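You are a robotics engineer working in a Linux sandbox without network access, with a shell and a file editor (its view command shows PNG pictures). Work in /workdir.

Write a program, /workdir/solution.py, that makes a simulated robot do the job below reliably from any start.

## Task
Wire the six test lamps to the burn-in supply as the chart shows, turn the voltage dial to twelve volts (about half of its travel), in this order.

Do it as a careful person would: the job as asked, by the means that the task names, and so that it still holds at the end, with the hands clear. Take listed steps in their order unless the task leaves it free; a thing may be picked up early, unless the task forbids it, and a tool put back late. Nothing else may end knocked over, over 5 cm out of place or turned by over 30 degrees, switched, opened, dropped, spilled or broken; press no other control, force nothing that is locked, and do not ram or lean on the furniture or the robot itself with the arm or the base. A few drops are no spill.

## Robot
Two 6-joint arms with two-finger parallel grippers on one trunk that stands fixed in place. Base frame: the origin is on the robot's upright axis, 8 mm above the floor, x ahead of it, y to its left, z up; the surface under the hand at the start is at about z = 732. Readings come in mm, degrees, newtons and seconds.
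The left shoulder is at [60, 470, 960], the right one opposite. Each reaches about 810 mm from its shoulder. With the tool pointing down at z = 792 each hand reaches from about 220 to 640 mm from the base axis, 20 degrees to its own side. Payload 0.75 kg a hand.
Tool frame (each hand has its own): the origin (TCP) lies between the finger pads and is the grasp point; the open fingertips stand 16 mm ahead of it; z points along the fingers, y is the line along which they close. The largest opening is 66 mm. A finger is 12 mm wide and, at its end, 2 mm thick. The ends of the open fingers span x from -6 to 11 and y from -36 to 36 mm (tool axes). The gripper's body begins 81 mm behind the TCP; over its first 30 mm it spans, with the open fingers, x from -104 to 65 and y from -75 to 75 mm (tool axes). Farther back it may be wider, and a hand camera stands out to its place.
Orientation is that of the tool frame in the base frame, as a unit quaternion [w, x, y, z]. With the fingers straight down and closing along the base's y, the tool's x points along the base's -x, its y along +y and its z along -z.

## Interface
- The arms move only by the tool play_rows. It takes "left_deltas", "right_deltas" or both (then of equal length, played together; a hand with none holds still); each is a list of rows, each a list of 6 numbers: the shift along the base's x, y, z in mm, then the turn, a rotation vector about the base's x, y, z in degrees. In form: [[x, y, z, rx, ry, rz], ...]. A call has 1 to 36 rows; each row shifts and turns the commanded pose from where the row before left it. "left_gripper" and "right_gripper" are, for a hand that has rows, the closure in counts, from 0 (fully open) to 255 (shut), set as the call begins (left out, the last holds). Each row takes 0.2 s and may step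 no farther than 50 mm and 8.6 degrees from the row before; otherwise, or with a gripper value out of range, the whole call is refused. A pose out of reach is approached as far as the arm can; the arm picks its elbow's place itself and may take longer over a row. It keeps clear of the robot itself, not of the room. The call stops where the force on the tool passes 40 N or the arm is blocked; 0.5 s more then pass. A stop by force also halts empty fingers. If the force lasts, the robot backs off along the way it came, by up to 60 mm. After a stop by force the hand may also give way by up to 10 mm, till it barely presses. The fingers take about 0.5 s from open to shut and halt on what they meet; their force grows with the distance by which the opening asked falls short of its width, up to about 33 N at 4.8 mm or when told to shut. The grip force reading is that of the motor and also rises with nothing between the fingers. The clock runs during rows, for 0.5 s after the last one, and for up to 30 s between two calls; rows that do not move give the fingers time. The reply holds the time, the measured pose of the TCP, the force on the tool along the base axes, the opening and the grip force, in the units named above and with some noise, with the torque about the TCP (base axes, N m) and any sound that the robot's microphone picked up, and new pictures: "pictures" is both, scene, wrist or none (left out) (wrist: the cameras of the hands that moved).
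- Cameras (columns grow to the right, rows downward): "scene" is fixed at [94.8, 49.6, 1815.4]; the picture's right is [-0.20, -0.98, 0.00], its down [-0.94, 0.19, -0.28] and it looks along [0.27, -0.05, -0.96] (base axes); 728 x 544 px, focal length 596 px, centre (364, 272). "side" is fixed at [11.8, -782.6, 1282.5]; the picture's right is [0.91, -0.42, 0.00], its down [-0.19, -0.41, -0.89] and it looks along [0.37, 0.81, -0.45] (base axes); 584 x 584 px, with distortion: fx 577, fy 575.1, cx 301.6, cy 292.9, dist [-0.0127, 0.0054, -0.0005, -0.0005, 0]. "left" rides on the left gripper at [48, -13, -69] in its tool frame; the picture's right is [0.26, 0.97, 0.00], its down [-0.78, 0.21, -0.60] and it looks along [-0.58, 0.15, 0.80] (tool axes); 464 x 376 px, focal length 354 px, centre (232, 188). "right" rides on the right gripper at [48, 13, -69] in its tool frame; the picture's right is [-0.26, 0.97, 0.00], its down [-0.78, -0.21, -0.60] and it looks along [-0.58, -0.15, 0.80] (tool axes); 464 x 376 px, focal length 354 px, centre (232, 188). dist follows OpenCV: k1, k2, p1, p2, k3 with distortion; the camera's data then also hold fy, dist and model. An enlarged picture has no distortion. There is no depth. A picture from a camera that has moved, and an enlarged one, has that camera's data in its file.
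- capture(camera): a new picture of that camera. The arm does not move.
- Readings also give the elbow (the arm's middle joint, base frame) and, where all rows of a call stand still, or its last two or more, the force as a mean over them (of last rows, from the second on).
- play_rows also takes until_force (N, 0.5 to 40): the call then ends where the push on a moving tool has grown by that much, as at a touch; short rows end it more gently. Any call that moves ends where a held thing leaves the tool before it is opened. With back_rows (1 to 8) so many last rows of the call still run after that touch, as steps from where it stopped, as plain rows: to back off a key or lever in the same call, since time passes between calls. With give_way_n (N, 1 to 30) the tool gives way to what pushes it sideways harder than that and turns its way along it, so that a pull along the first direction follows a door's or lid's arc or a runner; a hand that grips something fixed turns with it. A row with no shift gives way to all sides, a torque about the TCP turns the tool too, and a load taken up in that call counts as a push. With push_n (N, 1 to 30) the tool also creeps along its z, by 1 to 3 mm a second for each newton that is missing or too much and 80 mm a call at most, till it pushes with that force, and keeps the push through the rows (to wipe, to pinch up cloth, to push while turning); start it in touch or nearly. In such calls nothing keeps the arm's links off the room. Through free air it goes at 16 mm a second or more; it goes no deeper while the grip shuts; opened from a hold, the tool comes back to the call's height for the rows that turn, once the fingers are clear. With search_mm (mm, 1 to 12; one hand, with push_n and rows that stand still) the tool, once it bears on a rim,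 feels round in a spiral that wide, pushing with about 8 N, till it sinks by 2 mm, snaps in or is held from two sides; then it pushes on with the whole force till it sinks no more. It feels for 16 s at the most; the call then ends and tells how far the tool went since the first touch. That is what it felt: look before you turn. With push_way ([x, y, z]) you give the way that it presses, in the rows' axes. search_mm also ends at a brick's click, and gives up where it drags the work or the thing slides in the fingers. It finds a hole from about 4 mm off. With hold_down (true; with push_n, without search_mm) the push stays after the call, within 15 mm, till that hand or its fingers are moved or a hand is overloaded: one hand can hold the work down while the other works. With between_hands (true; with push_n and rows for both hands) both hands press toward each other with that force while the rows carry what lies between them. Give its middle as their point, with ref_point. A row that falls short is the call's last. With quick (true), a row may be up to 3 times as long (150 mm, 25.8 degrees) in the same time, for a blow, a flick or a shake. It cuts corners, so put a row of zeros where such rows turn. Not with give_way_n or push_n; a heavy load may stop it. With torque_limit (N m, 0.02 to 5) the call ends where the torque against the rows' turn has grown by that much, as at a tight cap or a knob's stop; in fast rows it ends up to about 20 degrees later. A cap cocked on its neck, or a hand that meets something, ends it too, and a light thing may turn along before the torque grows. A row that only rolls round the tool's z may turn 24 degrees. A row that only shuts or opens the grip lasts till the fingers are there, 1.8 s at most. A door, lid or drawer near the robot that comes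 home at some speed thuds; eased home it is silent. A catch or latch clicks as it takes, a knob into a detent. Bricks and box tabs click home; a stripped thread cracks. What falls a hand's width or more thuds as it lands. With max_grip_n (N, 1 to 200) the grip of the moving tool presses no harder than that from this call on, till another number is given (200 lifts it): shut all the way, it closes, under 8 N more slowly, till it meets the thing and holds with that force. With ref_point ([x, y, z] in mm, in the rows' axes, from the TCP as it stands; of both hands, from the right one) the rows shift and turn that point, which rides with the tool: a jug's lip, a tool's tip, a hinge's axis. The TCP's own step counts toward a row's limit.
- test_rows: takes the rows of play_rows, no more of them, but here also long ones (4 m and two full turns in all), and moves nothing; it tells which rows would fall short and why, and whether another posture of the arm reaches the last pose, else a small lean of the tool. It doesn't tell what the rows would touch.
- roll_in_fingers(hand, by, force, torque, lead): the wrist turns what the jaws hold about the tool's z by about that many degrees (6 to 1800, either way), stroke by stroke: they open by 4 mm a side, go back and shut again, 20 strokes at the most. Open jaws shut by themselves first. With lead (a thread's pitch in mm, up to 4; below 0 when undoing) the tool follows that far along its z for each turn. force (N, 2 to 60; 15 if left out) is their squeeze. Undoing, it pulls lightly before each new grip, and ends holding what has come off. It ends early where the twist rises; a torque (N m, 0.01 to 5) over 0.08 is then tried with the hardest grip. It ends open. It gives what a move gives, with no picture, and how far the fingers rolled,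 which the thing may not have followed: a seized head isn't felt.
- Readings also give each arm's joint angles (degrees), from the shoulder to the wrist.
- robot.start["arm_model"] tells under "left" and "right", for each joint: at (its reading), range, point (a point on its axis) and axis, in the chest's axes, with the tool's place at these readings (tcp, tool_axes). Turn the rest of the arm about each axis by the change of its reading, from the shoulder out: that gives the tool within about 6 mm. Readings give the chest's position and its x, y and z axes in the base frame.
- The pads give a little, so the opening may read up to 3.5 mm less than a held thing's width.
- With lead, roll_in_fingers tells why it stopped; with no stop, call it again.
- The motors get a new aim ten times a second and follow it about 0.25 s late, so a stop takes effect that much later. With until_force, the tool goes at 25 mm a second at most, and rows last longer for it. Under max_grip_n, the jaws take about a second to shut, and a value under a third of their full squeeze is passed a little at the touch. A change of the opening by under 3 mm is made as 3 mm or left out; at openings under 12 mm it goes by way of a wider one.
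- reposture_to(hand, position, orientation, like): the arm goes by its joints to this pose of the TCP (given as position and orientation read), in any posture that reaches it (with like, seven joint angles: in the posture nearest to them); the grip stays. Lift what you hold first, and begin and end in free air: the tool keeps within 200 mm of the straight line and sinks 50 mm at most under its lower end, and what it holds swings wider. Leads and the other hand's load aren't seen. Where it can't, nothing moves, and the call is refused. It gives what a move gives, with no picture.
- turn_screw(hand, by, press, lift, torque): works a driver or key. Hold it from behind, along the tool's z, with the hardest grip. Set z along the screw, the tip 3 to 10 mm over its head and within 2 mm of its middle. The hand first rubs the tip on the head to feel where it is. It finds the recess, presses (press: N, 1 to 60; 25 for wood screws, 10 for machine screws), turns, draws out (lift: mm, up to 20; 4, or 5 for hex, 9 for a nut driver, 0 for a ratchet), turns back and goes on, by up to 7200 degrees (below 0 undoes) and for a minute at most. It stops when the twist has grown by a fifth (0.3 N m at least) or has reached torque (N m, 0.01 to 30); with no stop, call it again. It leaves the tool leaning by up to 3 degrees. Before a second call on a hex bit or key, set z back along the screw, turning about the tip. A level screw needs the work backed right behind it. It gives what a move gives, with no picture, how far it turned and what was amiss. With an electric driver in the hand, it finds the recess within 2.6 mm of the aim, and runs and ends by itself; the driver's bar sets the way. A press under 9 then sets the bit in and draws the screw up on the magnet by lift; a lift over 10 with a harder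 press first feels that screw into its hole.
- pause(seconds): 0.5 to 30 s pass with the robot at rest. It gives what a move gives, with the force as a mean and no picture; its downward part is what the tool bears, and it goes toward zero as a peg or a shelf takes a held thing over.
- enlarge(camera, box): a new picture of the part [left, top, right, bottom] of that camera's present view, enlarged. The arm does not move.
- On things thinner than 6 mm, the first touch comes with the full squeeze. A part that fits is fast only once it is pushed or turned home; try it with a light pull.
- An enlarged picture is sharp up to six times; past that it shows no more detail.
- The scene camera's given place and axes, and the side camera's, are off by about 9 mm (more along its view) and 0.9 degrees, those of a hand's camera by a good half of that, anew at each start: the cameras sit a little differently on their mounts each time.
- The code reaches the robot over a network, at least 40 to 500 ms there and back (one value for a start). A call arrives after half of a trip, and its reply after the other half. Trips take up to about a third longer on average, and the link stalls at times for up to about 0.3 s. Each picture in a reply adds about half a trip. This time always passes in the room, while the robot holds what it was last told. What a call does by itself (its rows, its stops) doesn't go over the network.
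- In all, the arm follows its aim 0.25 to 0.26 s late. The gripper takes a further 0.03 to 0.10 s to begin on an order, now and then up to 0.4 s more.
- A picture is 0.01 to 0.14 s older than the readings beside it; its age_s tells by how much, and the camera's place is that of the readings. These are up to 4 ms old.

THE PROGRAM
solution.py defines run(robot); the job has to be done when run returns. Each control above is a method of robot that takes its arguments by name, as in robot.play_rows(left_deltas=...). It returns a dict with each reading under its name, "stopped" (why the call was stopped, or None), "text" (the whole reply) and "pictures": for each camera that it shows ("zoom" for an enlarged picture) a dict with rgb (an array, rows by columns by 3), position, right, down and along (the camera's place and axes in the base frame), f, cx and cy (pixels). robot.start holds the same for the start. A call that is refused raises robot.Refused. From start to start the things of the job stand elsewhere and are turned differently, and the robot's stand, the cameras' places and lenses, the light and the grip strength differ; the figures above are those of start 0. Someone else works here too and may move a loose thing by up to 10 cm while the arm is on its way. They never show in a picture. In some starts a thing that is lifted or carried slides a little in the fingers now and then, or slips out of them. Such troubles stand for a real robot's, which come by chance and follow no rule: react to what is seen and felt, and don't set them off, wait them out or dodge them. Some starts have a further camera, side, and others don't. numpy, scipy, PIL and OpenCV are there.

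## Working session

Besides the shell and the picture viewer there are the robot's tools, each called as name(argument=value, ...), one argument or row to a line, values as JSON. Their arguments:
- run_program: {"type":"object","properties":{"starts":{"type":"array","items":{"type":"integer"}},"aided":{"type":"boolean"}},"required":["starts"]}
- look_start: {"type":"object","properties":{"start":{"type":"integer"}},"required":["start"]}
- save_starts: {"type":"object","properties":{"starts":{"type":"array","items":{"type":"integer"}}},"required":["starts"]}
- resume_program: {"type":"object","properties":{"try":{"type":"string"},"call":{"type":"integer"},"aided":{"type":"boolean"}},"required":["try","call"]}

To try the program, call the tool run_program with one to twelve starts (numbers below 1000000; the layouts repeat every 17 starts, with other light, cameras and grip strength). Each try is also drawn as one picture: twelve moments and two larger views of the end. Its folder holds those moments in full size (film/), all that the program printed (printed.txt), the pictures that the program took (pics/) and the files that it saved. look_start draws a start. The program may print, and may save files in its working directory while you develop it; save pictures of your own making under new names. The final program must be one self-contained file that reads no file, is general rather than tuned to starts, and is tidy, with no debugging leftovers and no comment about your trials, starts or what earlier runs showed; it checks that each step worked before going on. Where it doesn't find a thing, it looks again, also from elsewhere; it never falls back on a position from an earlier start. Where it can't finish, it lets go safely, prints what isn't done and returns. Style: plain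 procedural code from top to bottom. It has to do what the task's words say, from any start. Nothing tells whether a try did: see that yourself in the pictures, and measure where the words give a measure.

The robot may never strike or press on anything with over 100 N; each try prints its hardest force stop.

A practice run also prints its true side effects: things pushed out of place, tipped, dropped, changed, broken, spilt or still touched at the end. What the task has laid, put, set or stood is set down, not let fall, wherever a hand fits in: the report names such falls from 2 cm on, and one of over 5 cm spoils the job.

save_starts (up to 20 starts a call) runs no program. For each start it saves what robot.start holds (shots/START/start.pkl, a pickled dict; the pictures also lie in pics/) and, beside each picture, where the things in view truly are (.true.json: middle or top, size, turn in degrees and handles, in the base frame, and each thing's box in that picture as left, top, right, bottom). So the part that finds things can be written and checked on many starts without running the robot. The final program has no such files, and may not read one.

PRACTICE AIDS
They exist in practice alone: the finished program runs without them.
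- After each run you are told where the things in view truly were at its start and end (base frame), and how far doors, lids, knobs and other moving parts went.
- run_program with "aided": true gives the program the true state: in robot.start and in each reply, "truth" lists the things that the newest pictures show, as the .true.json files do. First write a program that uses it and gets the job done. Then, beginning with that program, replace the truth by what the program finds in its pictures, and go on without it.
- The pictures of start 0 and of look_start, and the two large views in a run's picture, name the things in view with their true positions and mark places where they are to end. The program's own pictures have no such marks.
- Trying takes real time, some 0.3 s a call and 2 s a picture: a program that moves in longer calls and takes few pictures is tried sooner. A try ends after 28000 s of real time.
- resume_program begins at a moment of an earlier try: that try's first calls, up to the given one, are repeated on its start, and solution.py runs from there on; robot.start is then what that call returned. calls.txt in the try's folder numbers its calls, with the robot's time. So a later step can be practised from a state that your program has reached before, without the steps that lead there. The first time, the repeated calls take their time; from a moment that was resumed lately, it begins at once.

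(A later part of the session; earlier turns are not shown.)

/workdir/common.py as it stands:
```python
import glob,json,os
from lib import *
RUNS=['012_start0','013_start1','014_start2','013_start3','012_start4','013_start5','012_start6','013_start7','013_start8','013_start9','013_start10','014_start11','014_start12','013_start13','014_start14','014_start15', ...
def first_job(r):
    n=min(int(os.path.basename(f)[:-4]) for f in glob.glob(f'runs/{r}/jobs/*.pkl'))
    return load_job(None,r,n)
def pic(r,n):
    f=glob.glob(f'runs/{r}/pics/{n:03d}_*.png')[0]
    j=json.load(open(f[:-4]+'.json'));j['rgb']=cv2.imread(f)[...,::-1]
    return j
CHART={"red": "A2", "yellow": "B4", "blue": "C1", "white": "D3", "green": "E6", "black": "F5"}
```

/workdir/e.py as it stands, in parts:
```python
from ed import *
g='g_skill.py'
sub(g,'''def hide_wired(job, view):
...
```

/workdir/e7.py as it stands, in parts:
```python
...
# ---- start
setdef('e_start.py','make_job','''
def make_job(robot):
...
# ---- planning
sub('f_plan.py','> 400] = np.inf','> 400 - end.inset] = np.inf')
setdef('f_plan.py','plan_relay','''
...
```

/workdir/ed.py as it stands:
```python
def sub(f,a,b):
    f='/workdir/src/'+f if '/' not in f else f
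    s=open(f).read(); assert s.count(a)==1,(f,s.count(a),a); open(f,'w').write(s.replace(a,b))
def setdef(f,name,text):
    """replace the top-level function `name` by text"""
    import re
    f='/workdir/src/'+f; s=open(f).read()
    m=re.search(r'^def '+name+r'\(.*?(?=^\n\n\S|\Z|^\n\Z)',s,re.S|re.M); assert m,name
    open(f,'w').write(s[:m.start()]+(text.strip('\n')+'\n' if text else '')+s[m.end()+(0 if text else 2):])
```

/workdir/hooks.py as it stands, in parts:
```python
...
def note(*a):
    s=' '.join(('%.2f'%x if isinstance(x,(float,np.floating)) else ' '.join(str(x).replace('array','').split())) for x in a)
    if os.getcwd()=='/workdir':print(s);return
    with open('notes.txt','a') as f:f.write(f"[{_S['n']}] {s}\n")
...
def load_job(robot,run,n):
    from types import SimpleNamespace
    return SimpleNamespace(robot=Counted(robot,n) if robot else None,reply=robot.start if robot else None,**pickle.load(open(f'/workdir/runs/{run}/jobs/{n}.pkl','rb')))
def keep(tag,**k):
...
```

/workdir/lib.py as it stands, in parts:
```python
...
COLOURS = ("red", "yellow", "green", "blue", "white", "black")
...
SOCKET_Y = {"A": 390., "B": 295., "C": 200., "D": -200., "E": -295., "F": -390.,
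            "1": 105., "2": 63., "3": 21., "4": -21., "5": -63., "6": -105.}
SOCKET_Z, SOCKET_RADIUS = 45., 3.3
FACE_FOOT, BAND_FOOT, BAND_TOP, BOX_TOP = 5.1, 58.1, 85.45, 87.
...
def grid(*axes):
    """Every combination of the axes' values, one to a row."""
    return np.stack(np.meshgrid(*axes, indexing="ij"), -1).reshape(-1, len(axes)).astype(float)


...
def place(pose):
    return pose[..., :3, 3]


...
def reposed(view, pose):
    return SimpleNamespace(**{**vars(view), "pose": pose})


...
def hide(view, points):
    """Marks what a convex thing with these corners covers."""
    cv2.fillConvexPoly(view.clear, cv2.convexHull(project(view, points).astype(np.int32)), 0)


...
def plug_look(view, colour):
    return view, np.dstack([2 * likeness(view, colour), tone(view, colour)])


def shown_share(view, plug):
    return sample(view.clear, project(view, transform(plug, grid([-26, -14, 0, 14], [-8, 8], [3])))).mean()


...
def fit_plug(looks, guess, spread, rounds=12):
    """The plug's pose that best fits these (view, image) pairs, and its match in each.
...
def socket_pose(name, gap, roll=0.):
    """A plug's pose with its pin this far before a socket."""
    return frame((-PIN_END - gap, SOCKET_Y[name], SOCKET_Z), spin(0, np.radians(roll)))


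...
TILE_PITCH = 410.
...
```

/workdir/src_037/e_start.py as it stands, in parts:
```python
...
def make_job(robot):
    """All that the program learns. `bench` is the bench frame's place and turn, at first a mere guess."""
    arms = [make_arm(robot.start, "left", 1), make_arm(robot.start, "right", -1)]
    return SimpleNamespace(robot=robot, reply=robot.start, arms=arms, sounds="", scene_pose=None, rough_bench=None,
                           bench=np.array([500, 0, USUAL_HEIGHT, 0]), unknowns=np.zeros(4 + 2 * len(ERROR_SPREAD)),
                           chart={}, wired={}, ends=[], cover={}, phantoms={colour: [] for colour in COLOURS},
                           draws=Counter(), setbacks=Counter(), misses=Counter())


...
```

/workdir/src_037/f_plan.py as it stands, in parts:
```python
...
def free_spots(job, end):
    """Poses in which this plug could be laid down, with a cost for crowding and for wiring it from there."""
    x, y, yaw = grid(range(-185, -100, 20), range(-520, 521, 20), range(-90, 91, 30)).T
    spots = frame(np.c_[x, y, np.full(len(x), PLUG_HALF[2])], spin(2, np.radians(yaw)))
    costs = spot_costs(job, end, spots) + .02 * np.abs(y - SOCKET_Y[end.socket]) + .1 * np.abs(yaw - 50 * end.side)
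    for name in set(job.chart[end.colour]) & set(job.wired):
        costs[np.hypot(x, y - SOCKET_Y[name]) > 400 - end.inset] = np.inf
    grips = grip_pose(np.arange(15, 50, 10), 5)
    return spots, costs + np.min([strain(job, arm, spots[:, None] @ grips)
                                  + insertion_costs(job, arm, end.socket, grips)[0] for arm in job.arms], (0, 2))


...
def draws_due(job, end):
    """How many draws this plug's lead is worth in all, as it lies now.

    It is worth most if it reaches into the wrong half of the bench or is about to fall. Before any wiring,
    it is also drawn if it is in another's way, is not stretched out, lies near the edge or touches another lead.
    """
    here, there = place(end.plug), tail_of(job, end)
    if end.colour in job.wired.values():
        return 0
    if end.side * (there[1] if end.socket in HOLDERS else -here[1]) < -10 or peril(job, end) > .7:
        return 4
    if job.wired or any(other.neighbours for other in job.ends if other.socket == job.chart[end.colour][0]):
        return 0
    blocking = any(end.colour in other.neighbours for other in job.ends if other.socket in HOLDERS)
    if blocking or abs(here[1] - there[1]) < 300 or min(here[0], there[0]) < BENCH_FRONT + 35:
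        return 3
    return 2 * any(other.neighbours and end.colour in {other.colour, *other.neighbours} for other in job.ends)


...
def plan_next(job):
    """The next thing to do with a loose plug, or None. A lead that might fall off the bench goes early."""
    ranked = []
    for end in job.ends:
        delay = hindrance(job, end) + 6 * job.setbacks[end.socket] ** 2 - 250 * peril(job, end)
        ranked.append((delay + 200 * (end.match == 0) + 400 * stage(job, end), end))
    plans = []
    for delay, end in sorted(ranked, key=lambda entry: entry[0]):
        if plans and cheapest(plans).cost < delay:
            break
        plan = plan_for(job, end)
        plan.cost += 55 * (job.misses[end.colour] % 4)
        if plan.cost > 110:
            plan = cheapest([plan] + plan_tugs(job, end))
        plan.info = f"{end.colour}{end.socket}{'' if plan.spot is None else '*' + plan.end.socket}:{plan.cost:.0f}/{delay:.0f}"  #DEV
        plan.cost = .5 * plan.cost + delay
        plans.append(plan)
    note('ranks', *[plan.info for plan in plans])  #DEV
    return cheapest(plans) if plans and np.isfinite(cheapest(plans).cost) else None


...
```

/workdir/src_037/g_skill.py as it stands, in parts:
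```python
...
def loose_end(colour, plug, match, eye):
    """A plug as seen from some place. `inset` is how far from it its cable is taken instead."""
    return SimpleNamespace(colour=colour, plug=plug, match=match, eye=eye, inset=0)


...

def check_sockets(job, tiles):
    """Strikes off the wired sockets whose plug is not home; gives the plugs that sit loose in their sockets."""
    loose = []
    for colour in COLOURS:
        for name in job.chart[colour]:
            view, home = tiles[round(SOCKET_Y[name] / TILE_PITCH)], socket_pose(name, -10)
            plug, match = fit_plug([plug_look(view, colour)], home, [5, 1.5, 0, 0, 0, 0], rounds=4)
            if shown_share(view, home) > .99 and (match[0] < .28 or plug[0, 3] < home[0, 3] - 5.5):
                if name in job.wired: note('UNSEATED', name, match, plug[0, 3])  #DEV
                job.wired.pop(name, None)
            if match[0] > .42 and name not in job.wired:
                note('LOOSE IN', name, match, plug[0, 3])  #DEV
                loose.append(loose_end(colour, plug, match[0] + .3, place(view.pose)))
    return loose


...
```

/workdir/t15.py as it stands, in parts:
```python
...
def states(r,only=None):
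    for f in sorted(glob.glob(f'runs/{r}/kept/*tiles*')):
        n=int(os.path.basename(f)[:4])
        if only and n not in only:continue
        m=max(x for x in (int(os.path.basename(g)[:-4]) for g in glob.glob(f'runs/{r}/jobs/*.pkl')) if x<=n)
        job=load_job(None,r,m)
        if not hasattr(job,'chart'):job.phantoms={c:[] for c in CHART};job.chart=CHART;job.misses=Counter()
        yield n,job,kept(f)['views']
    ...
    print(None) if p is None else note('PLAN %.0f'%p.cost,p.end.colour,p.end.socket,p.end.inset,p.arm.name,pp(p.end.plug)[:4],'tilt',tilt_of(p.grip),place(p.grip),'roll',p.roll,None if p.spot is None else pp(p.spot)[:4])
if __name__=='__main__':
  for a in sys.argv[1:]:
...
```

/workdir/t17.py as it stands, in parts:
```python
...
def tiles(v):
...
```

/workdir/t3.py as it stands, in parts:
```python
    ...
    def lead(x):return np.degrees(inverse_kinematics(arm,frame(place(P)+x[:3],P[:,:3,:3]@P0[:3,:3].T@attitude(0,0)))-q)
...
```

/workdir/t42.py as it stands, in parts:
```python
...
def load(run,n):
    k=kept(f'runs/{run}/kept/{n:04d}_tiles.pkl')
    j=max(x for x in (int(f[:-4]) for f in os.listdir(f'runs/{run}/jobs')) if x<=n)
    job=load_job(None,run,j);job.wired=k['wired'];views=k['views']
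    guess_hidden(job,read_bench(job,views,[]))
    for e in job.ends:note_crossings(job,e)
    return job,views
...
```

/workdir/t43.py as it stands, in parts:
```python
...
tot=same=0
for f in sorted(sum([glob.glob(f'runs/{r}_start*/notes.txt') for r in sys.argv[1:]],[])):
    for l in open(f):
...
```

View /workdir/v/w.png

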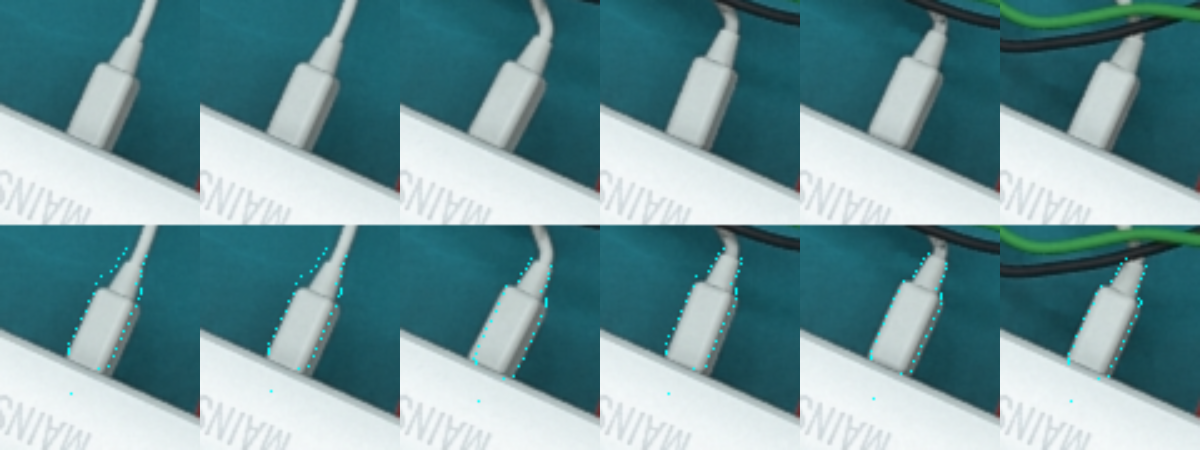

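```bash
cd /workdir && cat > t46.py <<'E'
import lib,sys,glob,os,pickle
lib.note=lambda *a:0
from t15 import *
def masked(view,name):
    v=reposed(view,view.pose);v.clear=np.ones_like(view.clear)
    hide(v,grid([-4,60],SOCKET_Y[name]+np.array([-30,30]),[SOCKET_Z-7,BOX_TOP]));return v
if __name__=='__main__':
  res=[]
  for r in sys.argv[1:]:
    for d in sorted(glob.glob(f'runs/{r}_start*')):
      ns=sorted(int(os.path.basename(f)[:4]) for f in glob.glob(d+'/kept/*tiles*'))
      for n,job,views in states(d[5:],[ns[0],ns[-7],ns[-4],ns[-1]]):
        for c in COLOURS:
          for name in job.chart[c]:
            view,home=views[:3][round(SOCKET_Y[name]/TILE_PITCH)],socket_pose(name,-10);view.clear[:]=1
            im=plug_look(view,c)[1];row=[d[5:],n,name,name in job.wired,shown_share(view,home),job.scene_pose[0,3]]
            for v in (view,masked(view,name)):
                plug,match=fit_plug([(v,im)],home,[5,1.5,0,0,0,0],rounds=4);row+=[match[0],plug[0,3]-home[0,3]]
            res.append(row)
  pickle.dump(res,open(f'o_{sys.argv[1]}.pkl','wb'))
E
(timeout 570 python t46.py 033 027 > o1.txt 2>&1 &  timeout 570 python t46.py 037 028 > o2.txt 2>&1; wait); cat o1.txt o2.txt | tail -5
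cat > t47.py <<'E'
import pickle,numpy as np
np.set_printoptions(precision=2,suppress=True)
R=pickle.load(open('o_033.pkl','rb'))+pickle.load(open('o_037.pkl','rb'))
A=np.array([r[3:] for r in R],float);q=[0,.5,5,50,95,99.5,100]
w=(A[:,0]>0)&(A[:,1]>.99);e=A[:,0]==0
print(w.sum(),e.sum(),((A[:,0]>0)&~w).sum())
for k,t in((3,'old'),(5,'new')):
    print(t,'wired match',np.percentile(A[w,k],q),'dx',np.percentile(A[w,k+1],q),'empty',np.percentile(A[e,k],q))
E
python t47.py
```

```text
1308 993 3
old wired match [0.42 0.45 0.55 0.76 0.89 0.91 0.93] dx [-5.27 -4.97 -3.87 -0.9   0.77  1.64  2.18] empty [-0.06 -0.03 -0.    0.03  0.13  0.17  0.2 ]
new wired match [0.47 0.54 0.6  0.81 0.91 0.93 0.95] dx [-2.9  -2.69 -1.92 -0.46  1.03  1.83  2.33] empty [-0.02 -0.01 -0.    0.01  0.12  0.19  0.23]
```

```bash
cd /workdir && python - <<'E'
from ed import *
setdef('g_skill.py','check_sockets','''
def plug_in_socket(view, colour, name):
    """The pose and match of a plug in this socket, judged by its rear, as the box may cover its front."""
    rear = make_copy(view)
    hide(rear, grid([-4, 60], [SOCKET_Y[name] - 30, SOCKET_Y[name] + 30], [SOCKET_Z - 7, BOX_TOP]))
    plug, match = fit_plug([plug_look(rear, colour)], socket_pose(name, -10), [5, 1.5, 0, 0, 0, 0], rounds=4)
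    return plug, match[0]


def check_sockets(job, tiles):
    """Strikes off the wired sockets whose plug is not home; gives the plugs that sit loose in their sockets."""
    loose = []
    for colour in COLOURS:
        for name in job.chart[colour]:
            view, home = tiles[round(SOCKET_Y[name] / TILE_PITCH)], socket_pose(name, -10)
            plug, match = plug_in_socket(view, colour, name)
            if match > .42 or name in job.wired:
                job.entered.add(name)
            if shown_share(view, home) > .99 and (match < .28 or plug[0, 3] < home[0, 3] - 5.5):
                if name in job.wired: note('UNSEATED', name, match, plug[0, 3])  #DEV
                job.wired.pop(name, None)
            if match > .42 and name not in job.wired:
                note('LOOSE IN', name, match, plug[0, 3])  #DEV
                loose.append(loose_end(colour, plug, match + .3, place(view.pose)))
    return loose
'''.replace('make_copy(view)','reposed(view, view.pose)\n    rear.clear = view.clear.copy()'))
sub('e_start.py','''    """All that the program learns. `bench` is the bench frame's place and turn, at first a mere guess."""
''','''    """All that the program learns.

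    `bench` is the bench frame's place and turn, at first a mere guess. `wired` holds the sockets whose plug
    is home, and `entered` all that have had a plug in them, and so may still tether its lead.
    """
''')
sub('e_start.py',"draws=Counter(), setbacks","entered=set(), draws=Counter(), setbacks")
sub('f_plan.py',"    if end.colour in job.wired.values():\n","    if job.entered & set(job.chart[end.colour]):\n")
sub('f_plan.py',"for name in set(job.chart[end.colour]) & set(job.wired):","for name in job.entered & set(job.chart[end.colour]):")
sub('f_plan.py',"        if plan.cost > 110:\n","        if plan.cost > 110 and end.plug[2, 3] < SOCKET_Z - 5:\n")
sub('/workdir/hooks.py',"**pickle.load(open(f'/workdir/runs/{run}/jobs/{n}.pkl','rb')))","**{'entered':set(),**pickle.load(open(f'/workdir/runs/{run}/jobs/{n}.pkl','rb'))})")
E
python build.py final && python lint.py | head -4 && python build.py empty.py && python t15.py 037_start192:510:530:551:816 | cut -c1-170 && cp -r src src_039
```

```text
unused top {'run'}
UNDEFINED top name
unused attrs {None}
1950 lines; long [] triple blank 0
== 037_start192 510
ranks blue1:46/400
PLAN 423 blue 1 0 left [-129.1 49. 6.5 -100.5] tilt 15.00 [-7.3 0. -2.6] roll 0 None
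3.6 1.6
== 037_start192 530
ranks blue1*1:87/406
PLAN 449 blue 1 74.80 left [-120.2 89. 4. -94.8] tilt 10.00 [-4.2 0. -4.4] roll 0 [-105. 180. 6.5 -60. ]
3.5 14.6
== 037_start192 551
ranks white3:8/400
PLAN 404 white 3 0 left [-164.3 -22. 6.5 89.9] tilt 15.00 [-3.9 0. -4. ] roll 7 None
3.8 0.2
== 037_start192 816
ranks redA:6/800
PLAN 803 red A 0 left [-103.7 490.8 6.5 87. ] tilt 20.00 [-3.7 0. -3.6] roll 0 None
2.4 0.1
```

```bash
cd /workdir && ls && cat build.py && wc -l src/*.py solution.py
```

```text
RUN
__pycache__
build.py
cal.pkl
cal2.pkl
common.py
crop.py
dev.py
dm.py
drawn
e.py
e1.py
e2.py
e3.py
e4.py
e5.py
e6.py
e7.py
ed.py
empty.py
endcheck.py
final_037.py
held.pkl
hooks.py
jobs.pkl
kin.py
lib.py
lint.py
mont.py
notes.py
o1.txt
o2.txt
o_033.pkl
o_037.pkl
pf.py
pics
pins.py
pins2.py
pl.py
runs
seq.py
servo.py
shots
sm.py
solution.py
src
src_012
src_015
src_016
src_018
src_020
src_024
src_025
src_027
src_028
src_028fixed
src_033
src_037
src_039
start0
t1.py
t10.py
t11.py
t12.py
t13.py
t14.py
t15.py
t16.py
t17.py
t18.py
t19.py
t2.py
t20.py
t21.py
t22.py
t23.py
t24.py
t25.py
t26.py
t27.py
t28.py
t29.py
t3.py
t30.py
t31.py
t32.py
t33.py
t34.py
t35.py
t36.py
t37.py
t38.py
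t39.py
t4.py
t40.py
t41.py
t42.py
t43.py
t44.py
t45.py
t46.py
t47.py
t5.py
t6.py
t7.py
t8.py
t9.py
tiles.pkl
tr.py
v
vis.py
x1.py
x2.py
x3.py
x4.py
x5.py
x6.py
x7.py
x8.py
x9.py
#!/usr/bin/env python3
"""build.py [final] : src/*.py -> lib.py (dev) and solution.py"""
import glob,sys,re
text=''.join(open(f).read() for f in sorted(glob.glob('/workdir/src/*.py')))
open('/workdir/lib.py','w').write(text)
if 'final' in sys.argv:
    open('/workdir/solution.py','w').write(''.join(l for l in text.splitlines(True) if '#DEV' not in l).rstrip()+'\n')
elif len(sys.argv)>1:
    open('/workdir/solution.py','w').write(text+open(sys.argv[1]).read())
   159 src/a_base.py
   210 src/b_arm.py
   219 src/c_rig.py
   150 src/d_plug.py
   133 src/e_start.py
    82 src/e_zchart.py
   378 src/f_plan.py
   556 src/g_skill.py
    82 src/h_dial.py
    25 src/z_run.py
  1994 solution.py
  3988 total
```

```bash
cd /workdir && python build.py final && python lint.py; wc -l solution.py; sed -n 1,620p solution.py
```

```text
unused top {'run'}
UNDEFINED top name
unused attrs {None}
1950 lines; long [] triple blank 0
nodoc ['unit', 'turn', 'frame', 'place', 'shifted', 'transform', 'heading', 'reported_pose', 'reposed', 'project', 'blurred', 'ramp', 'read_pose', 'make_arm', 'read_arm', 'bench_pose', 'camera_mount', 'rows_between', 'set_opening', 'path_through', 'finger_edges', 'is_sound', 'hand_view', 'plug_look', 'shown_share', 'scene_view', 'track_rig', 'finger_points', 'box_distance', 'cheapest', 'holds_plug', 'grasp_pose', 'has_moved']
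1950 solution.py
"""Wires the six test lamps to the burn-in supply, then sets its dial to twelve volts.

Lengths are in mm and poses are 4x4 matrices. Places are in the bench frame unless said
otherwise: its origin lies on the bench under the middle of the supply's front face, x points
into that face, y to the left and z up. A plug's own frame has its origin in the middle of its
body and x along its pin.
"""
from collections import Counter
from types import SimpleNamespace

import cv2
import numpy as np
from numpy.linalg import inv, norm
from scipy.optimize import least_squares, linear_sum_assignment
from scipy.sparse import diags
from scipy.sparse.csgraph import dijkstra
from scipy.spatial.transform import Rotation

X, Y, Z = np.eye(3)

COLOURS = ("red", "yellow", "green", "blue", "white", "black")
HOLDERS, OUTPUTS = "ABCDEF", "123456"

# The rig: the supply and the lamp holders are screwed down in one row.
SOCKET_Y = {"A": 390., "B": 295., "C": 200., "D": -200., "E": -295., "F": -390.,
            "1": 105., "2": 63., "3": 21., "4": -21., "5": -63., "6": -105.}
SOCKET_Z, SOCKET_RADIUS = 45., 3.3
FACE_FOOT, BAND_FOOT, BAND_TOP, BOX_TOP = 5.1, 58.1, 85.45, 87.
FACES = [(0., 138.4)] + [(SOCKET_Y[name], 31.4) for name in HOLDERS]
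BENCH_FRONT, BENCH_SIDE, WALL, USUAL_HEIGHT = -245., 645., 675., 738.

# A plug, measured from the middle of its body.
PLUG_HALF = np.array([14., 6.5, 6.5])
PIN_END = 24.
# A lead that lies stretched out, from the middle of one plug to the middle of the other.
LEAD_LENGTH = 495.
# A pin that has got this far past the front of a box is in the bore of its socket.
BORE_DEPTH = 4.

# The tool's frame is taken between the ends of the fingers; this is their place from the TCP.
FINGERTIPS = np.array([3.5, 0., 16.5])
STILL = [0.] * 6


# ---------------------------------------------------------------- geometry

def unit(vectors):
    return vectors / np.maximum(norm(vectors, axis=-1, keepdims=True), 1e-9)


def grid(*axes):
    """Every combination of the axes' values, one to a row."""
    return np.stack(np.meshgrid(*axes, indexing="ij"), -1).reshape(-1, len(axes)).astype(float)


def spin(axis, angle):
    """Rotation matrices about the coordinate axis with this index."""
    i, j = (axis + 1) % 3, (axis + 2) % 3
    matrix = np.zeros(np.shape(angle) + (3, 3))
    matrix[..., axis, axis] = 1
    matrix[..., i, i] = matrix[..., j, j] = np.cos(angle)
    matrix[..., j, i], matrix[..., i, j] = np.sin(angle), -np.sin(angle)
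    return matrix


def turn(vector):
    return Rotation.from_rotvec(vector).as_matrix()


def turn_between(first, second):
    """The rotation vector that takes the first pose's axes to the second's."""
    return Rotation.from_matrix(second[..., :3, :3] @ first[..., :3, :3].swapaxes(-1, -2)).as_rotvec()


def frame(position=(0, 0, 0), rotation=np.eye(3)):
    pose = np.zeros(np.broadcast_shapes(np.shape(position)[:-1], np.shape(rotation)[:-2]) + (4, 4))
    pose[..., :3, :3], pose[..., :3, 3], pose[..., 3, 3] = rotation, position, 1
    return pose


def place(pose):
    return pose[..., :3, 3]


def shifted(pose, shift):
    return frame(shift) @ pose


def transform(pose, points):
    return np.asarray(points, float) @ pose[..., :3, :3].swapaxes(-1, -2) + pose[..., None, :3, 3]


def difference(first, second):
    """Shift and rotation vector from the first pose to the second."""
    return np.concatenate([place(second) - place(first), turn_between(first, second)], -1)


def heading(pose):
    return np.arctan2(pose[..., 1, 0], pose[..., 0, 0])


def attitude(yaw, tilt, roll=0.):
    """Tool axes: fingers down, tilted forward, rolled sideways, then turned (degrees)."""
    return spin(2, np.radians(yaw)) @ spin(0, np.radians(roll)) @ spin(1, np.radians(180 - tilt))


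# ---------------------------------------------------------------- pictures

def reported_pose(picture):
    axes = np.transpose([picture["right"], picture["down"], picture["along"]])
    return frame(picture["position"], Rotation.from_matrix(axes).as_matrix())


def make_view(picture, pose):
    """A picture with its camera's pose; `clear` marks the pixels that the robot does not cover."""
    rgb = np.ascontiguousarray(picture["rgb"], np.uint8)
    return SimpleNamespace(rgb=rgb, pose=pose, focal=picture["f"], clear=np.ones(rgb.shape[:2], np.float32),
                           centre=np.array([picture["cx"], picture["cy"]]) - .5)


def reposed(view, pose):
    return SimpleNamespace(**{**vars(view), "pose": pose})


def project(view, points):
    local = (np.asarray(points, float) - place(view.pose)) @ view.pose[:3, :3]
    return local[..., :2] / np.maximum(local[..., 2:], 1.) * view.focal + view.centre


def sample(image, pixels):
    """The image's values at these pixels; zero outside it."""
    count = pixels.size // 2
    table = np.zeros((count // 1024 + 1, 1024, 2), np.float32)
    table.reshape(-1, 2)[:count] = pixels.reshape(-1, 2)
    values = cv2.remap(image, table, None, cv2.INTER_LINEAR, borderMode=cv2.BORDER_CONSTANT)
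    return values.reshape((-1,) + image.shape[2:])[:count].reshape(pixels.shape[:-1] + image.shape[2:])


def hide(view, points):
    """Marks what a convex thing with these corners covers."""
    cv2.fillConvexPoly(view.clear, cv2.convexHull(project(view, points).astype(np.int32)), 0)


def blurred(image, sigma):
    return cv2.GaussianBlur(image.astype(np.float32), (0, 0), sigma)


def ramp(values, zero, one):
    return np.clip((values - zero) / (one - zero), 0, 1)


def enlarge(job, camera, view, points):
    """An enlarged view of these points, from a camera that has not moved since it took the view."""
    pixels, size = project(view, points), np.array(view.rgb.shape[1::-1])
    low = np.clip(pixels.min(0), 0, size - 40)
    high = np.clip(pixels.max(0), low + 40, size)
    reply = job.robot.enlarge(camera=camera, box=[int(bound) for bound in (*low, *high)])
    return make_view(reply["pictures"]["zoom"], view.pose)


# ---------------------------------------------------------------- arms

# How far each joint's aim has to lead it before friction lets it go.
DEAD_BAND = np.radians([.15, 1.05, .33, .1, .15, .15])
# Give of each joint under load, in radians for a N mm.
GIVE = np.radians(1e-3) / np.array([2.4, 7.7, 6.1, 3., 4.2, 2.])
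# Spread of an arm's unknowns: joint offsets, sag of four joints, shift and turn of its camera.
ERROR_SPREAD = np.array([.02] * 3 + [.06] * 3 + [.03] * 4 + [6.] * 3 + [.01] * 3)


def read_pose(reply, name):
    w, x, y, z = reply[name + "_orientation"]
    return frame(reply[name + "_position"], Rotation.from_quat([x, y, z, w]).as_matrix())


def make_arm(start, name, side):
    model = start["arm_model"][name]
    chain = np.array([model["point"][1], model["point"][3], model["point"][5], model["tcp"]])
    tool = read_pose(start, name) @ frame(FINGERTIPS)
    arm = SimpleNamespace(name=name, side=side, shoulder=chain[0] + start["chest position"],
                          links=norm(np.diff(chain, axis=0), axis=1), lead=np.zeros(6),
                          error=np.zeros(len(ERROR_SPREAD)), sightings=[], finger_fit=None,
                          mount=inv(tool) @ reported_pose(start["pictures"][name]))
    read_arm(arm, start)
    return arm


def read_arm(arm, reply):
    arm.joints = inverse_kinematics(arm, read_pose(reply, arm.name))
    arm.width = reply[arm.name + "_width"]


def kinematics(arm, joints):
    """The TCP's pose in the base frame."""
    waist, shoulder, elbow, roll, pitch, twist = np.moveaxis(joints, -1, 0)
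    upper = spin(2, waist) @ spin(1, shoulder)
    fore = upper @ spin(1, elbow)
    hand = fore @ spin(2, roll) @ spin(1, pitch) @ spin(2, twist)
    reach = sum(length * link[..., 2] for length, link in zip(arm.links, (upper, fore, hand)))
    return frame(arm.shoulder + reach, hand)


def inverse_kinematics(arm, pose):
    """The joints for a pose in the base frame; the elbow is straight if it is out of reach."""
    upper, fore, hand = arm.links
    x, y, z = np.moveaxis(place(pose) - hand * pose[..., :3, 2] - arm.shoulder, -1, 0)
    waist = np.arctan2(y, x)
    elbow = np.arccos(np.clip((x * x + y * y + z * z - upper ** 2 - fore ** 2) / (2 * upper * fore), -1, 1))
    shoulder = np.arctan2(np.hypot(x, y), z) - np.arctan2(fore * np.sin(elbow), upper + fore * np.cos(elbow))
    wrist = spin(1, -shoulder - elbow) @ spin(2, -waist) @ pose[..., :3, :3]
    return np.stack([waist, shoulder, elbow, np.arctan2(wrist[..., 1, 2], wrist[..., 0, 2]),
                     np.arccos(np.clip(wrist[..., 2, 2], -1, 1)),
                     np.arctan2(wrist[..., 2, 1], -wrist[..., 2, 0])], -1)


def joint_errors(arm, joints):
    """How far the joints truly stand from their readings: an offset, and sag under the arm's weight."""
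    nudged = joints[..., None, :] + np.eye(6) * 1e-4
    lever = (kinematics(arm, nudged)[..., 2, 3] - kinematics(arm, joints)[..., None, 2, 3]) / 1e-4
    return arm.error[:6] + np.r_[0, arm.error[6:10], 0] * lever / 500


def bench_pose(job):
    return frame(job.bench[:3], spin(2, job.bench[3]))


def tool_pose(job, arm, joints=None):
    """Where the tool truly is at these readings, or at the present ones."""
    joints = arm.joints if joints is None else joints
    return inv(bench_pose(job)) @ kinematics(arm, joints + joint_errors(arm, joints)) @ frame(FINGERTIPS)


def joints_for(job, arm, pose):
    """The readings at which the tool truly has this pose."""
    true = inverse_kinematics(arm, bench_pose(job) @ pose @ frame(-FINGERTIPS))
    return true - joint_errors(arm, true - joint_errors(arm, true))


def comfort(joints):
    """Degrees left before a joint's end, a straight elbow or a straight wrist."""
    low, high = [-160, -80, 20, -160, 14, -168], [160, 78, 160, 160, 120, 168]
    return np.minimum(np.degrees(joints) - low, high - np.degrees(joints)).min(-1)


def camera_mount(arm):
    return frame(place(arm.mount) + arm.error[10:13], turn(arm.error[13:]) @ arm.mount[:3, :3])


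def closure(opening):
    """The gripper's counts for an opening."""
    return int(np.clip(round(255 * (1 - opening / 66)), 0, 255))


def route(arm, start, end, step):
    """Joints along a straight line of the tool, with the wrist turning evenly.

    The wrist swings wide round the shoulder, as the elbow of a folded arm would stick out behind.
    """
    first, last = kinematics(arm, start), kinematics(arm, end)
    count = int(max(norm(place(last) - place(first)) / step, norm(turn_between(first, last)) / .11,
                    np.abs(end - start).max() / .16)) + 1
    poses = kinematics(arm, np.linspace(start, end, count + 1))
    poses[:, :3, 3] = np.linspace(place(first), place(last), count + 1)
    outward = (place(poses) - arm.links[2] * poses[:, :3, 2] - arm.shoulder) * [1, 1, 0]
    radii = norm(outward, axis=1, keepdims=True)
    least = np.linspace(*np.minimum(radii[[0, -1]], 300) ** 4, count + 1) ** .25
    poses = shifted(poses, unit(outward) * np.maximum(least - radii, 0))
    return list(inverse_kinematics(arm, poses[1:]))


def rows_between(arm, first, second, least=1):
    row = difference(kinematics(arm, first), kinematics(arm, second))
    row[3:] = np.degrees(row[3:])
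    parts = max(least, int(max(norm(row[:3]) / 48, norm(row[3:]) / 8.3)) + 1)
    return [(row / parts).tolist()] * parts


def rows_along(arm, path):
    """Rows that take the joints along the path, each joint led by its dead band; and the last lead."""
    rows, joints, lead = [], arm.joints, arm.lead
    for following in path:
        aim = joints + lead
        change = following - joints
        turning = (np.abs(change) > 4e-4) & (np.sign(change) * lead < DEAD_BAND - .002)
        joints, lead = following, np.where(turning, np.sign(change) * DEAD_BAND, lead)
        rows += rows_between(arm, aim, joints + lead)
    return rows, lead


def remaining_lead(arm, path, lead):
    """The lead after a path: a joint that has followed its aim has stopped near the edge of its dead band."""
    lag = path[-1] + lead - arm.joints
    moved = np.maximum(np.abs(arm.joints - path[0]), np.ptp(path, axis=0) - .03)
    slid = ramp(moved, .001, .003) * ramp(moved, -.03, .015)
    return np.clip(lag + slid * (lead - lag), -DEAD_BAND - .001, DEAD_BAND + .001)


def send(job, rows, **options):
    """Plays rows, given by the arms' names, and takes the readings; tells why it stopped, if it did."""
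    job.reply = job.robot.play_rows(**{name + "_deltas": deltas for name, deltas in rows.items()}, **options)
    job.sounds += job.reply.get("heard") or ""
    for arm in job.arms:
        read_arm(arm, job.reply)
    return job.reply["stopped"]


def play(job, paths, **options):
    """Plays joint paths, given as (arm, path) pairs, together; tells why it stopped, if it did."""
    plans = [(arm, [arm.joints, *path], *rows_along(arm, path)) for arm, path in paths]
    count = max(len(rows) for _, _, rows, _ in plans) + 2
    for first in range(0, count, 36):
        part = {arm.name: (rows + [STILL] * count)[first:min(first + 36, count)] for arm, _, rows, _ in plans}
        stopped = send(job, part, **options)
        if stopped:
            break
    for arm, path, _, lead in plans:
        arm.lead = np.zeros(6) if stopped else remaining_lead(arm, path, lead)
    return stopped


def nudge(job, arm, *changes):
    """Shifts the joints' aim by each change in turn, whether or not they follow; tells why it stopped, if it did."""
    aims = np.cumsum([arm.joints + arm.lead, *changes], 0)
    rows = [row for first, second in zip(aims, aims[1:]) for row in rows_between(arm, first, second)]
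    stopped = send(job, {arm.name: rows + [STILL]})
    arm.lead = np.zeros(6) if stopped else aims[-1] - arm.joints
    return stopped


def set_opening(job, arm, opening):
    return send(job, {arm.name: [STILL] * 4}, **{arm.name + "_gripper": closure(opening)})


def path_through(job, arm, poses, step=40.):
    path = [arm.joints]
    for pose in poses:
        path += route(arm, path[-1], joints_for(job, arm, pose), step)
    return path[1:]


def move(job, arm, *poses, step=40., opening=None, **options):
    """Takes the tool through these poses."""
    if opening is not None:
        options[arm.name + "_gripper"] = closure(opening)
    return play(job, [(arm, path_through(job, arm, poses, step))], **options)


def jacobian(job, arm, offset):
    """How a frame that rides with the tool shifts and turns with each joint."""
    nudged = tool_pose(job, arm, arm.joints + np.eye(6) * 1e-4)
    return difference(tool_pose(job, arm) @ offset, nudged @ offset).T / 1e-4


def joint_steps(slopes, wishes, shoulder=True):
    """Joint changes for small shifts and turns, shifts first; without the stiff shoulder they are finer."""
    weights = np.array([1, 1, 1, 25, 25, 25])
    return (wishes * weights) @ np.linalg.pinv(weights[:, None] * slopes * [1, shoulder, 1, 1, 1, 1]).T


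def settle(job, arm, target, offset=np.eye(4), tolerance=.6, tries=3):
    """Corrects what friction has left, for a frame that rides with the tool; the shoulder rests if it can."""
    for _ in range(tries):
        miss = difference(tool_pose(job, arm) @ offset, target)
        slopes = jacobian(job, arm, offset)
        change = joint_steps(slopes, miss, abs(joint_steps(slopes, miss)[1]) > .01)
        if norm(miss[:3]) < tolerance or np.abs(change).max() > .3 or play(job, [(arm, [arm.joints + change])]):
            return


# ---------------------------------------------------------------- fitting edges

# How far all edges of one kind may seem shifted together, as the light plays on their rounding.
EDGE_DOUBT = {"socket": .3, "band foot": .1, "band top": .4, "face foot": .8, "face side": .8,
              "band side": .6, "top": .6, "finger": .02}


def edge(point, tangent, bright, kind):
    """A bit of an edge: where it is, how it runs, its brighter side, and its kind's number."""
    return [*point, *tangent, *bright, list(EDGE_DOUBT).index(kind)]


def rig_edges(eye):
    """The edges of the rig that show well from this place."""
    edges = []
    foot = FACE_FOOT - ramp(np.arctan2(eye[2] - SOCKET_Z, -eye[0]), .6, .2)
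    for middle, half in FACES:
        facing = unit(np.array([0, middle, SOCKET_Z]) - eye)[0] > .12
        for y in middle + np.linspace(3 - half, half - 3, int(half / 2.5)):
            if eye[2] > (115 if facing else 500):
                edges.append(edge((0, y, BAND_TOP), Y, Z + X, "band top"))
            if facing:
                edges += [edge((0, y, BAND_FOOT), Y, -Z, "band foot"), edge((0, y, foot), Y, Z, "face foot")]
        for side in (-1, 1) if facing else ():
            y = middle + side * half
            outward = side * unit(np.array([0, y, SOCKET_Z]) - eye)[1]
            if outward > .05:
                edges += [edge((0, y, z), Z, -side * Y, "face side") for z in range(9, 55, 5)]
            elif outward < -.1:
                edges += [edge((0, y, z), Z, side * Y, "band side") for z in range(61, 84, 3)]
    for y in SOCKET_Y.values():
        centre = np.array([0, y, SOCKET_Z])
        if unit(centre - eye)[0] > .12:
            for axes in spin(0, np.arange(12) * np.pi / 6):
                edges.append(edge(centre + SOCKET_RADIUS * axes[1], axes[2], axes[1], "socket"))
    if eye[2] > 500:
        edges += [edge((99.5, y, BOX_TOP - .5), Y, -X, "top") for y in range(-130, 131, 8)]
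        edges += [edge((x, middle + side * 32.5, BOX_TOP - .5), X, -side * Y, "top")
                  for middle, _ in FACES[1:] for x in (4, 7, 10, 56, 59, 62) for side in (-1, 1)]
    if eye[2] > 160:
        edges += [edge((x, side * 139.5, BOX_TOP - .5), X, -side * Y, "top")
                  for x in range(6, 95, 4) for side in (-1, 1) if eye[2] > 500 or side * eye[1] < 130]
    return np.array(edges).reshape(-1, 10)


def finger_outline(side, opening):
    """A finger as its own camera sees it: the tip's far and near corner, and the edges that leave them."""
    return (np.array([-5.1, side * opening / 2, 0]), np.array([-.39, side * .11, -1]),
            np.array([5.1, side * (opening / 2 + 1.5), 0]), np.array([.19, side * .46, -1]))


def finger_edges(opening):
    edges = []
    for side in (-1, 1):
        far, far_way, near, near_way = finger_outline(side, opening)
        edges += [edge(far + along * X, X, -side * Y, "finger") for along in np.linspace(1.5, 8.5, 10)]
        for along in np.linspace(2, 22, 14):
            edges.append(edge(far + along * far_way, far_way, -side * Y, "finger"))
            edges.append(edge(near + along * near_way, near_way, X, "finger"))
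    return np.array(edges)


def find_edges(view, image, edges, reach):
    """Looks across each edge for the step in brightness, within this many mm.

    Gives the edges found, their offsets in pixels, and how these grow as the edges shift.
    """
    pixels = project(view, edges[:, :3])
    local = transform(inv(view.pose), edges[:, :3])
    shown = (local[:, 2] > 30) & (sample(view.clear, pixels) > .99)
    edges, pixels, local = edges[shown], pixels[shown], local[shown]
    across = unit(project(view, edges[:, :3] + .1 * edges[:, 3:6]) - pixels)[:, ::-1] * [-1, 1]
    brightward = project(view, edges[:, :3] + .1 * edges[:, 6:9]) - pixels
    across *= np.sign((brightward * across).sum(1, keepdims=True))
    slopes = np.c_[across, -(across * local[:, :2]).sum(1) / local[:, 2]] @ view.pose[:3, :3].T
    slopes *= view.focal / local[:, 2:]
    scale = norm(slopes, axis=1, keepdims=True)
    span = np.maximum(reach * scale, 2.)
    share = np.linspace(-1, 1, int(min(4 * span.max(initial=4), 160)) | 1)
    steps = share * span
    line = pixels[:, None] + steps[..., None] * across[:, None]
    bright, dark = sample(image, line + across[:, None]), sample(image, line - across[:, None])
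    rise = (bright - dark) * (sample(view.clear, line - 2 * across[:, None]) > .99)
    best = (rise / (bright + dark + 40) * (1 - .4 * share ** 2)).argmax(1, keepdims=True)
    weights = np.maximum(rise - .5 * np.take_along_axis(rise, best, 1), 0)
    weights *= np.abs(steps - np.take_along_axis(steps, best, 1)) < 3.5
    offsets = (weights * steps).sum(1) / (weights.sum(1) + 1e-6)
    found, margin = pixels + offsets[:, None] * across, np.clip(1.2 * scale, 2, 6) * across
    bright, dark = sample(image, found + margin), sample(image, found - margin)
    good = (bright > 1.35 * dark + 6) & (bright > 35) & (np.abs(share[best[:, 0]]) < 1)
    return edges[good], offsets[good], slopes[good]


def fit_camera(views, edges, pivot, spread, reaches, channel=0):
    """Moves the camera of these views till the edges lie on their pictures.

    `spread` is how far it may be off, in mm at the pivot and in radians. The result has the pose,
    its covariance as a shift and turn about the pivot, and how many edges agree with it.
    """
    images = [blurred(view.rgb[..., channel], .8) for view in views]
    doubts = np.array(list(EDGE_DOUBT.values()))
    prior = np.diag(np.r_[np.repeat(spread, 3), doubts] ** -2.)
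    pose, total = views[0].pose, np.zeros(len(prior))
    for reach in reaches:
        parts = [find_edges(reposed(view, pose), image, edges, reach) for view, image in zip(views, images)]
        found, offsets, slopes = map(np.concatenate, zip(*parts))
        kinds = np.eye(len(doubts))[found[:, 9].astype(int)] * norm(slopes, axis=1, keepdims=True)
        design = np.c_[-slopes, np.cross(slopes, found[:, :3] - pivot), kinds]
        noise = np.hypot(.3, kinds @ (.08 + .4 * doubts))
        change = np.zeros(len(prior))
        for softness in (6 * reach, 3 * reach, 1.5 * reach, 2.5):
            weights = .25 / (noise * (1 + ((offsets - design @ change) / (noise * softness)) ** 2)) ** 2
            normal = design.T @ (design * weights[:, None]) + prior
            change = np.linalg.solve(normal, design.T @ (weights * offsets) - prior @ total)
        pose = frame(pivot + change[:3], turn(change[3:6])) @ frame(-pivot) @ pose
        pivot = pivot + change[:3]
        total[:6] += change[:6]
    return SimpleNamespace(pose=pose, pivot=pivot, covariance=inv(normal)[:6, :6], found=len(found),
                           agreeing=int((np.abs(offsets - design @ change) < 2.5 * noise).sum()))


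def is_sound(fit):
    return fit.agreeing > max(50, .65 * fit.found)


# ---------------------------------------------------------------- finding the rig

def find_supply(view):
    """The supply's white top with its red switch, in a view in the base frame: score, x, y and turn."""
    xs, ys = np.arange(250, 850, 2.), np.arange(-350, 350, 2.)
    points = grid(xs, ys, [USUAL_HEIGHT + BOX_TOP]).reshape(len(xs), -1, 3)
    plan = sample(view.rgb, project(view, points)).astype(np.float32)
    white = ramp(plan.min(2) / (np.percentile(plan.min(2), 97) + 1), .55, .8)
    red = ramp((plan[..., 0] - plan[..., 1:].max(2)) / (plan[..., 0] + 10), .1, .3)
    patch = grid(range(-70, 71, 2), range(-160, 161, 2), [0]).reshape(71, 161, 3)
    matches = []
    for yaw in np.radians(np.arange(-15, 15.1, 1.5)):
        local = (patch @ spin(2, yaw))[..., :2]
        off_top = (np.abs(local) - [50, 140]).max(2)
        off_switch = (np.abs(local - [-3, 8]) - [10, 7]).max(2)
        score = sum(weight * cv2.filter2D(image, -1, area / area.sum()) for weight, image, area in (
            (1, white, off_top < 0), (-1, white, np.abs(off_top - 6) < 6),
            (.3, red, off_switch < 0), (-.9, red, np.abs(off_switch - 12) < 8)))
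        i, j = np.unravel_index(score.argmax(), score.shape)
        matches.append((score[i, j], xs[i] - 50 * np.cos(yaw), ys[j] - 50 * np.sin(yaw), yaw))
    return max(matches)


def likely_turns(view, count=6):
    """Poses of a hand camera, turned by up to 12 degrees, in which its picture looks most like the rig."""
    rgb = blurred(view.rgb, 1.5)
    light = np.log(rgb[..., 0] + 15)
    mat = ramp(rgb[..., 0] / (rgb[..., 1] + 1), .7, .45) * ramp(rgb[..., 1], 25, 50)
    turns = grid(np.linspace(-.21, .21, 31), np.linspace(-.21, .21, 31), np.linspace(-.18, .18, 7))
    poses = view.pose @ frame(rotation=turn(turns))
    ys = np.concatenate([middle + np.arange(10 - half, half - 5, 14) for middle, half in FACES])

    def along_row(image, x, z, places=ys):
        local = transform(inv(poses), grid([x], places, [z]))
        return sample(image, project(reposed(view, frame()), local))

    band_top, band_foot = along_row(light, 0, 79), along_row(light, 0, 65)
    top = ramp(along_row(light, 8, 91) - band_top, 0, .6) * (band_top > 2.5)
    face = ramp(along_row(light, 0, 51) - band_foot, 0, .4) * (band_foot > 2.5) * (1 - along_row(mat, 0, 51))
    foot = along_row(mat, -6, -2) * (1 - along_row(mat, 0, 13)) * ramp(along_row(light, 0, 13), 3.9, 4.2)
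    score = (top * face + face * foot + top * face * foot + .3 * (top + face + foot)).sum(1)
    gaps = np.outer([-1, 1], [153, 247, 342, 435]).ravel()
    score *= 1 + 1.5 * along_row(mat, 0, 7, gaps).sum(1) / (score.max() + 1e-6)
    best = []
    for _ in range(count):
        best.append(score.argmax())
        score[norm((turns - turns[best[-1]])[:, :2], axis=1) < .035] = -1
    return poses[best]


def hide_fingers(arm, view):
    """Marks an arm's fingers in a view of its own camera."""
    for side in (-1, 1):
        far, far_way, near, near_way = finger_outline(side, arm.width - 1.5)
        hide(reposed(view, camera_mount(arm)), [far, far + 12 * X, far + 70 * far_way, near + 2 * X + 70 * near_way,
                                                far + 70 * far_way + side * 70 * Y])
    return view


def hand_view(job, arm):
    picture = job.robot.capture(camera=arm.name)["pictures"][arm.name]
    return hide_fingers(arm, make_view(picture, tool_pose(job, arm) @ camera_mount(arm)))


def sighting(fit, joints, slack):
    """A camera fit as an observation for the calibration; `slack` is what the model cannot explain."""
    anchor = inv(fit.pose) @ frame(fit.pivot)
    weights = inv(np.linalg.cholesky(fit.covariance + np.diag(np.repeat(slack, 3) ** 2)))
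    return joints, anchor, frame(fit.pivot), weights


def calibrate(job):
    """Finds the bench's pose and the arms' errors that explain all that the hand cameras have seen."""
    seen = [[np.array(column) for column in zip(*arm.sightings)] for arm in job.arms]

    def misfit(unknowns):
        job.bench = job.rough_bench + unknowns[:4] * [20, 20, 12, .03]
        misses = [unknowns]
        for arm, scaled, columns in zip(job.arms, unknowns[4:].reshape(2, -1), seen):
            arm.error = scaled * ERROR_SPREAD
            if arm.finger_fit:
                _, anchor, measured, weights = arm.finger_fit
                misses.append(weights @ difference(camera_mount(arm) @ anchor, measured))
            if columns:
                joints, anchor, measured, weights = columns
                miss = difference(tool_pose(job, arm, joints) @ camera_mount(arm) @ anchor, measured)
                misses.append((weights @ miss[..., None]).ravel())
        return np.concatenate(misses)

    job.unknowns = least_squares(misfit, job.unknowns, loss="soft_l1", f_scale=2, max_nfev=25, ftol=1e-4).x
    misfit(job.unknowns)


# ---------------------------------------------------------------- seeing plugs

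# For each colour, weights for a pixel's red, green and blue, and for the least and the greatest of these.
TONES = {"red": (3, -3, 0, 0, 0), "yellow": (2, 2, -4, 0, 0), "green": (0, 5, -5, 0, 0), "blue": (0, -5, 5, 0, 0),
         "white": (0, 0, 0, 3, 0), "black": (0, 0, 0, 0, -2.5)}


def likeness(view, colour):
    """For each pixel, from 0 to 1, how much it looks like a lead of this colour on the teal mat."""
    rgb = blurred(view.rgb, .8)
    mat = (rgb[..., 0] < .55 * rgb[..., 1]) & (np.abs(rgb[..., 2] / (rgb[..., 1] + 1) - 1.1) < .25)
    if mat.mean() > .05:
        rgb[..., 2] *= 1.1 / np.median(rgb[mat][:, 2] / rgb[mat][:, 1])
    red, green, blue = np.moveaxis(rgb / (rgb.max(2, keepdims=True) + 8), 2, 0)
    if colour == "red":
        return ramp(red - np.maximum(1.2 * green, blue), 0, .3)
    if colour == "yellow":
        return ramp(np.minimum(red, green) - blue, .05, .25)
    if colour == "green":
        return ramp(green - np.maximum(1.3 * red, blue), .03, .22)
    if colour == "blue":
        return ramp(blue - np.maximum(red, green), .17, .32)
    mat_light = cv2.blur(rgb[..., 1] * mat, (151, 151)) + .01 * np.median(rgb[..., 1]) + .01
    light = rgb[..., 1] * (cv2.blur(mat.astype(np.float32), (151, 151)) + .01) / mat_light
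    neutral = ramp(np.abs(blue - 1.03 * green), .28, .16) * ramp(red - green, .25, .15)
    if colour == "white":
        return neutral * ramp(red, .4, .65) * ramp(light, .85, 1.1)
    return neutral * np.maximum(ramp(red, .35, .6) * ramp(light, 1.05, .85), ramp(light, .5, .3))


def on_mat(view):
    """Marks the pixels that show the mat, or something narrow that lies on it."""
    red, green, _ = np.moveaxis(blurred(view.rgb, 1.5), 2, 0)
```

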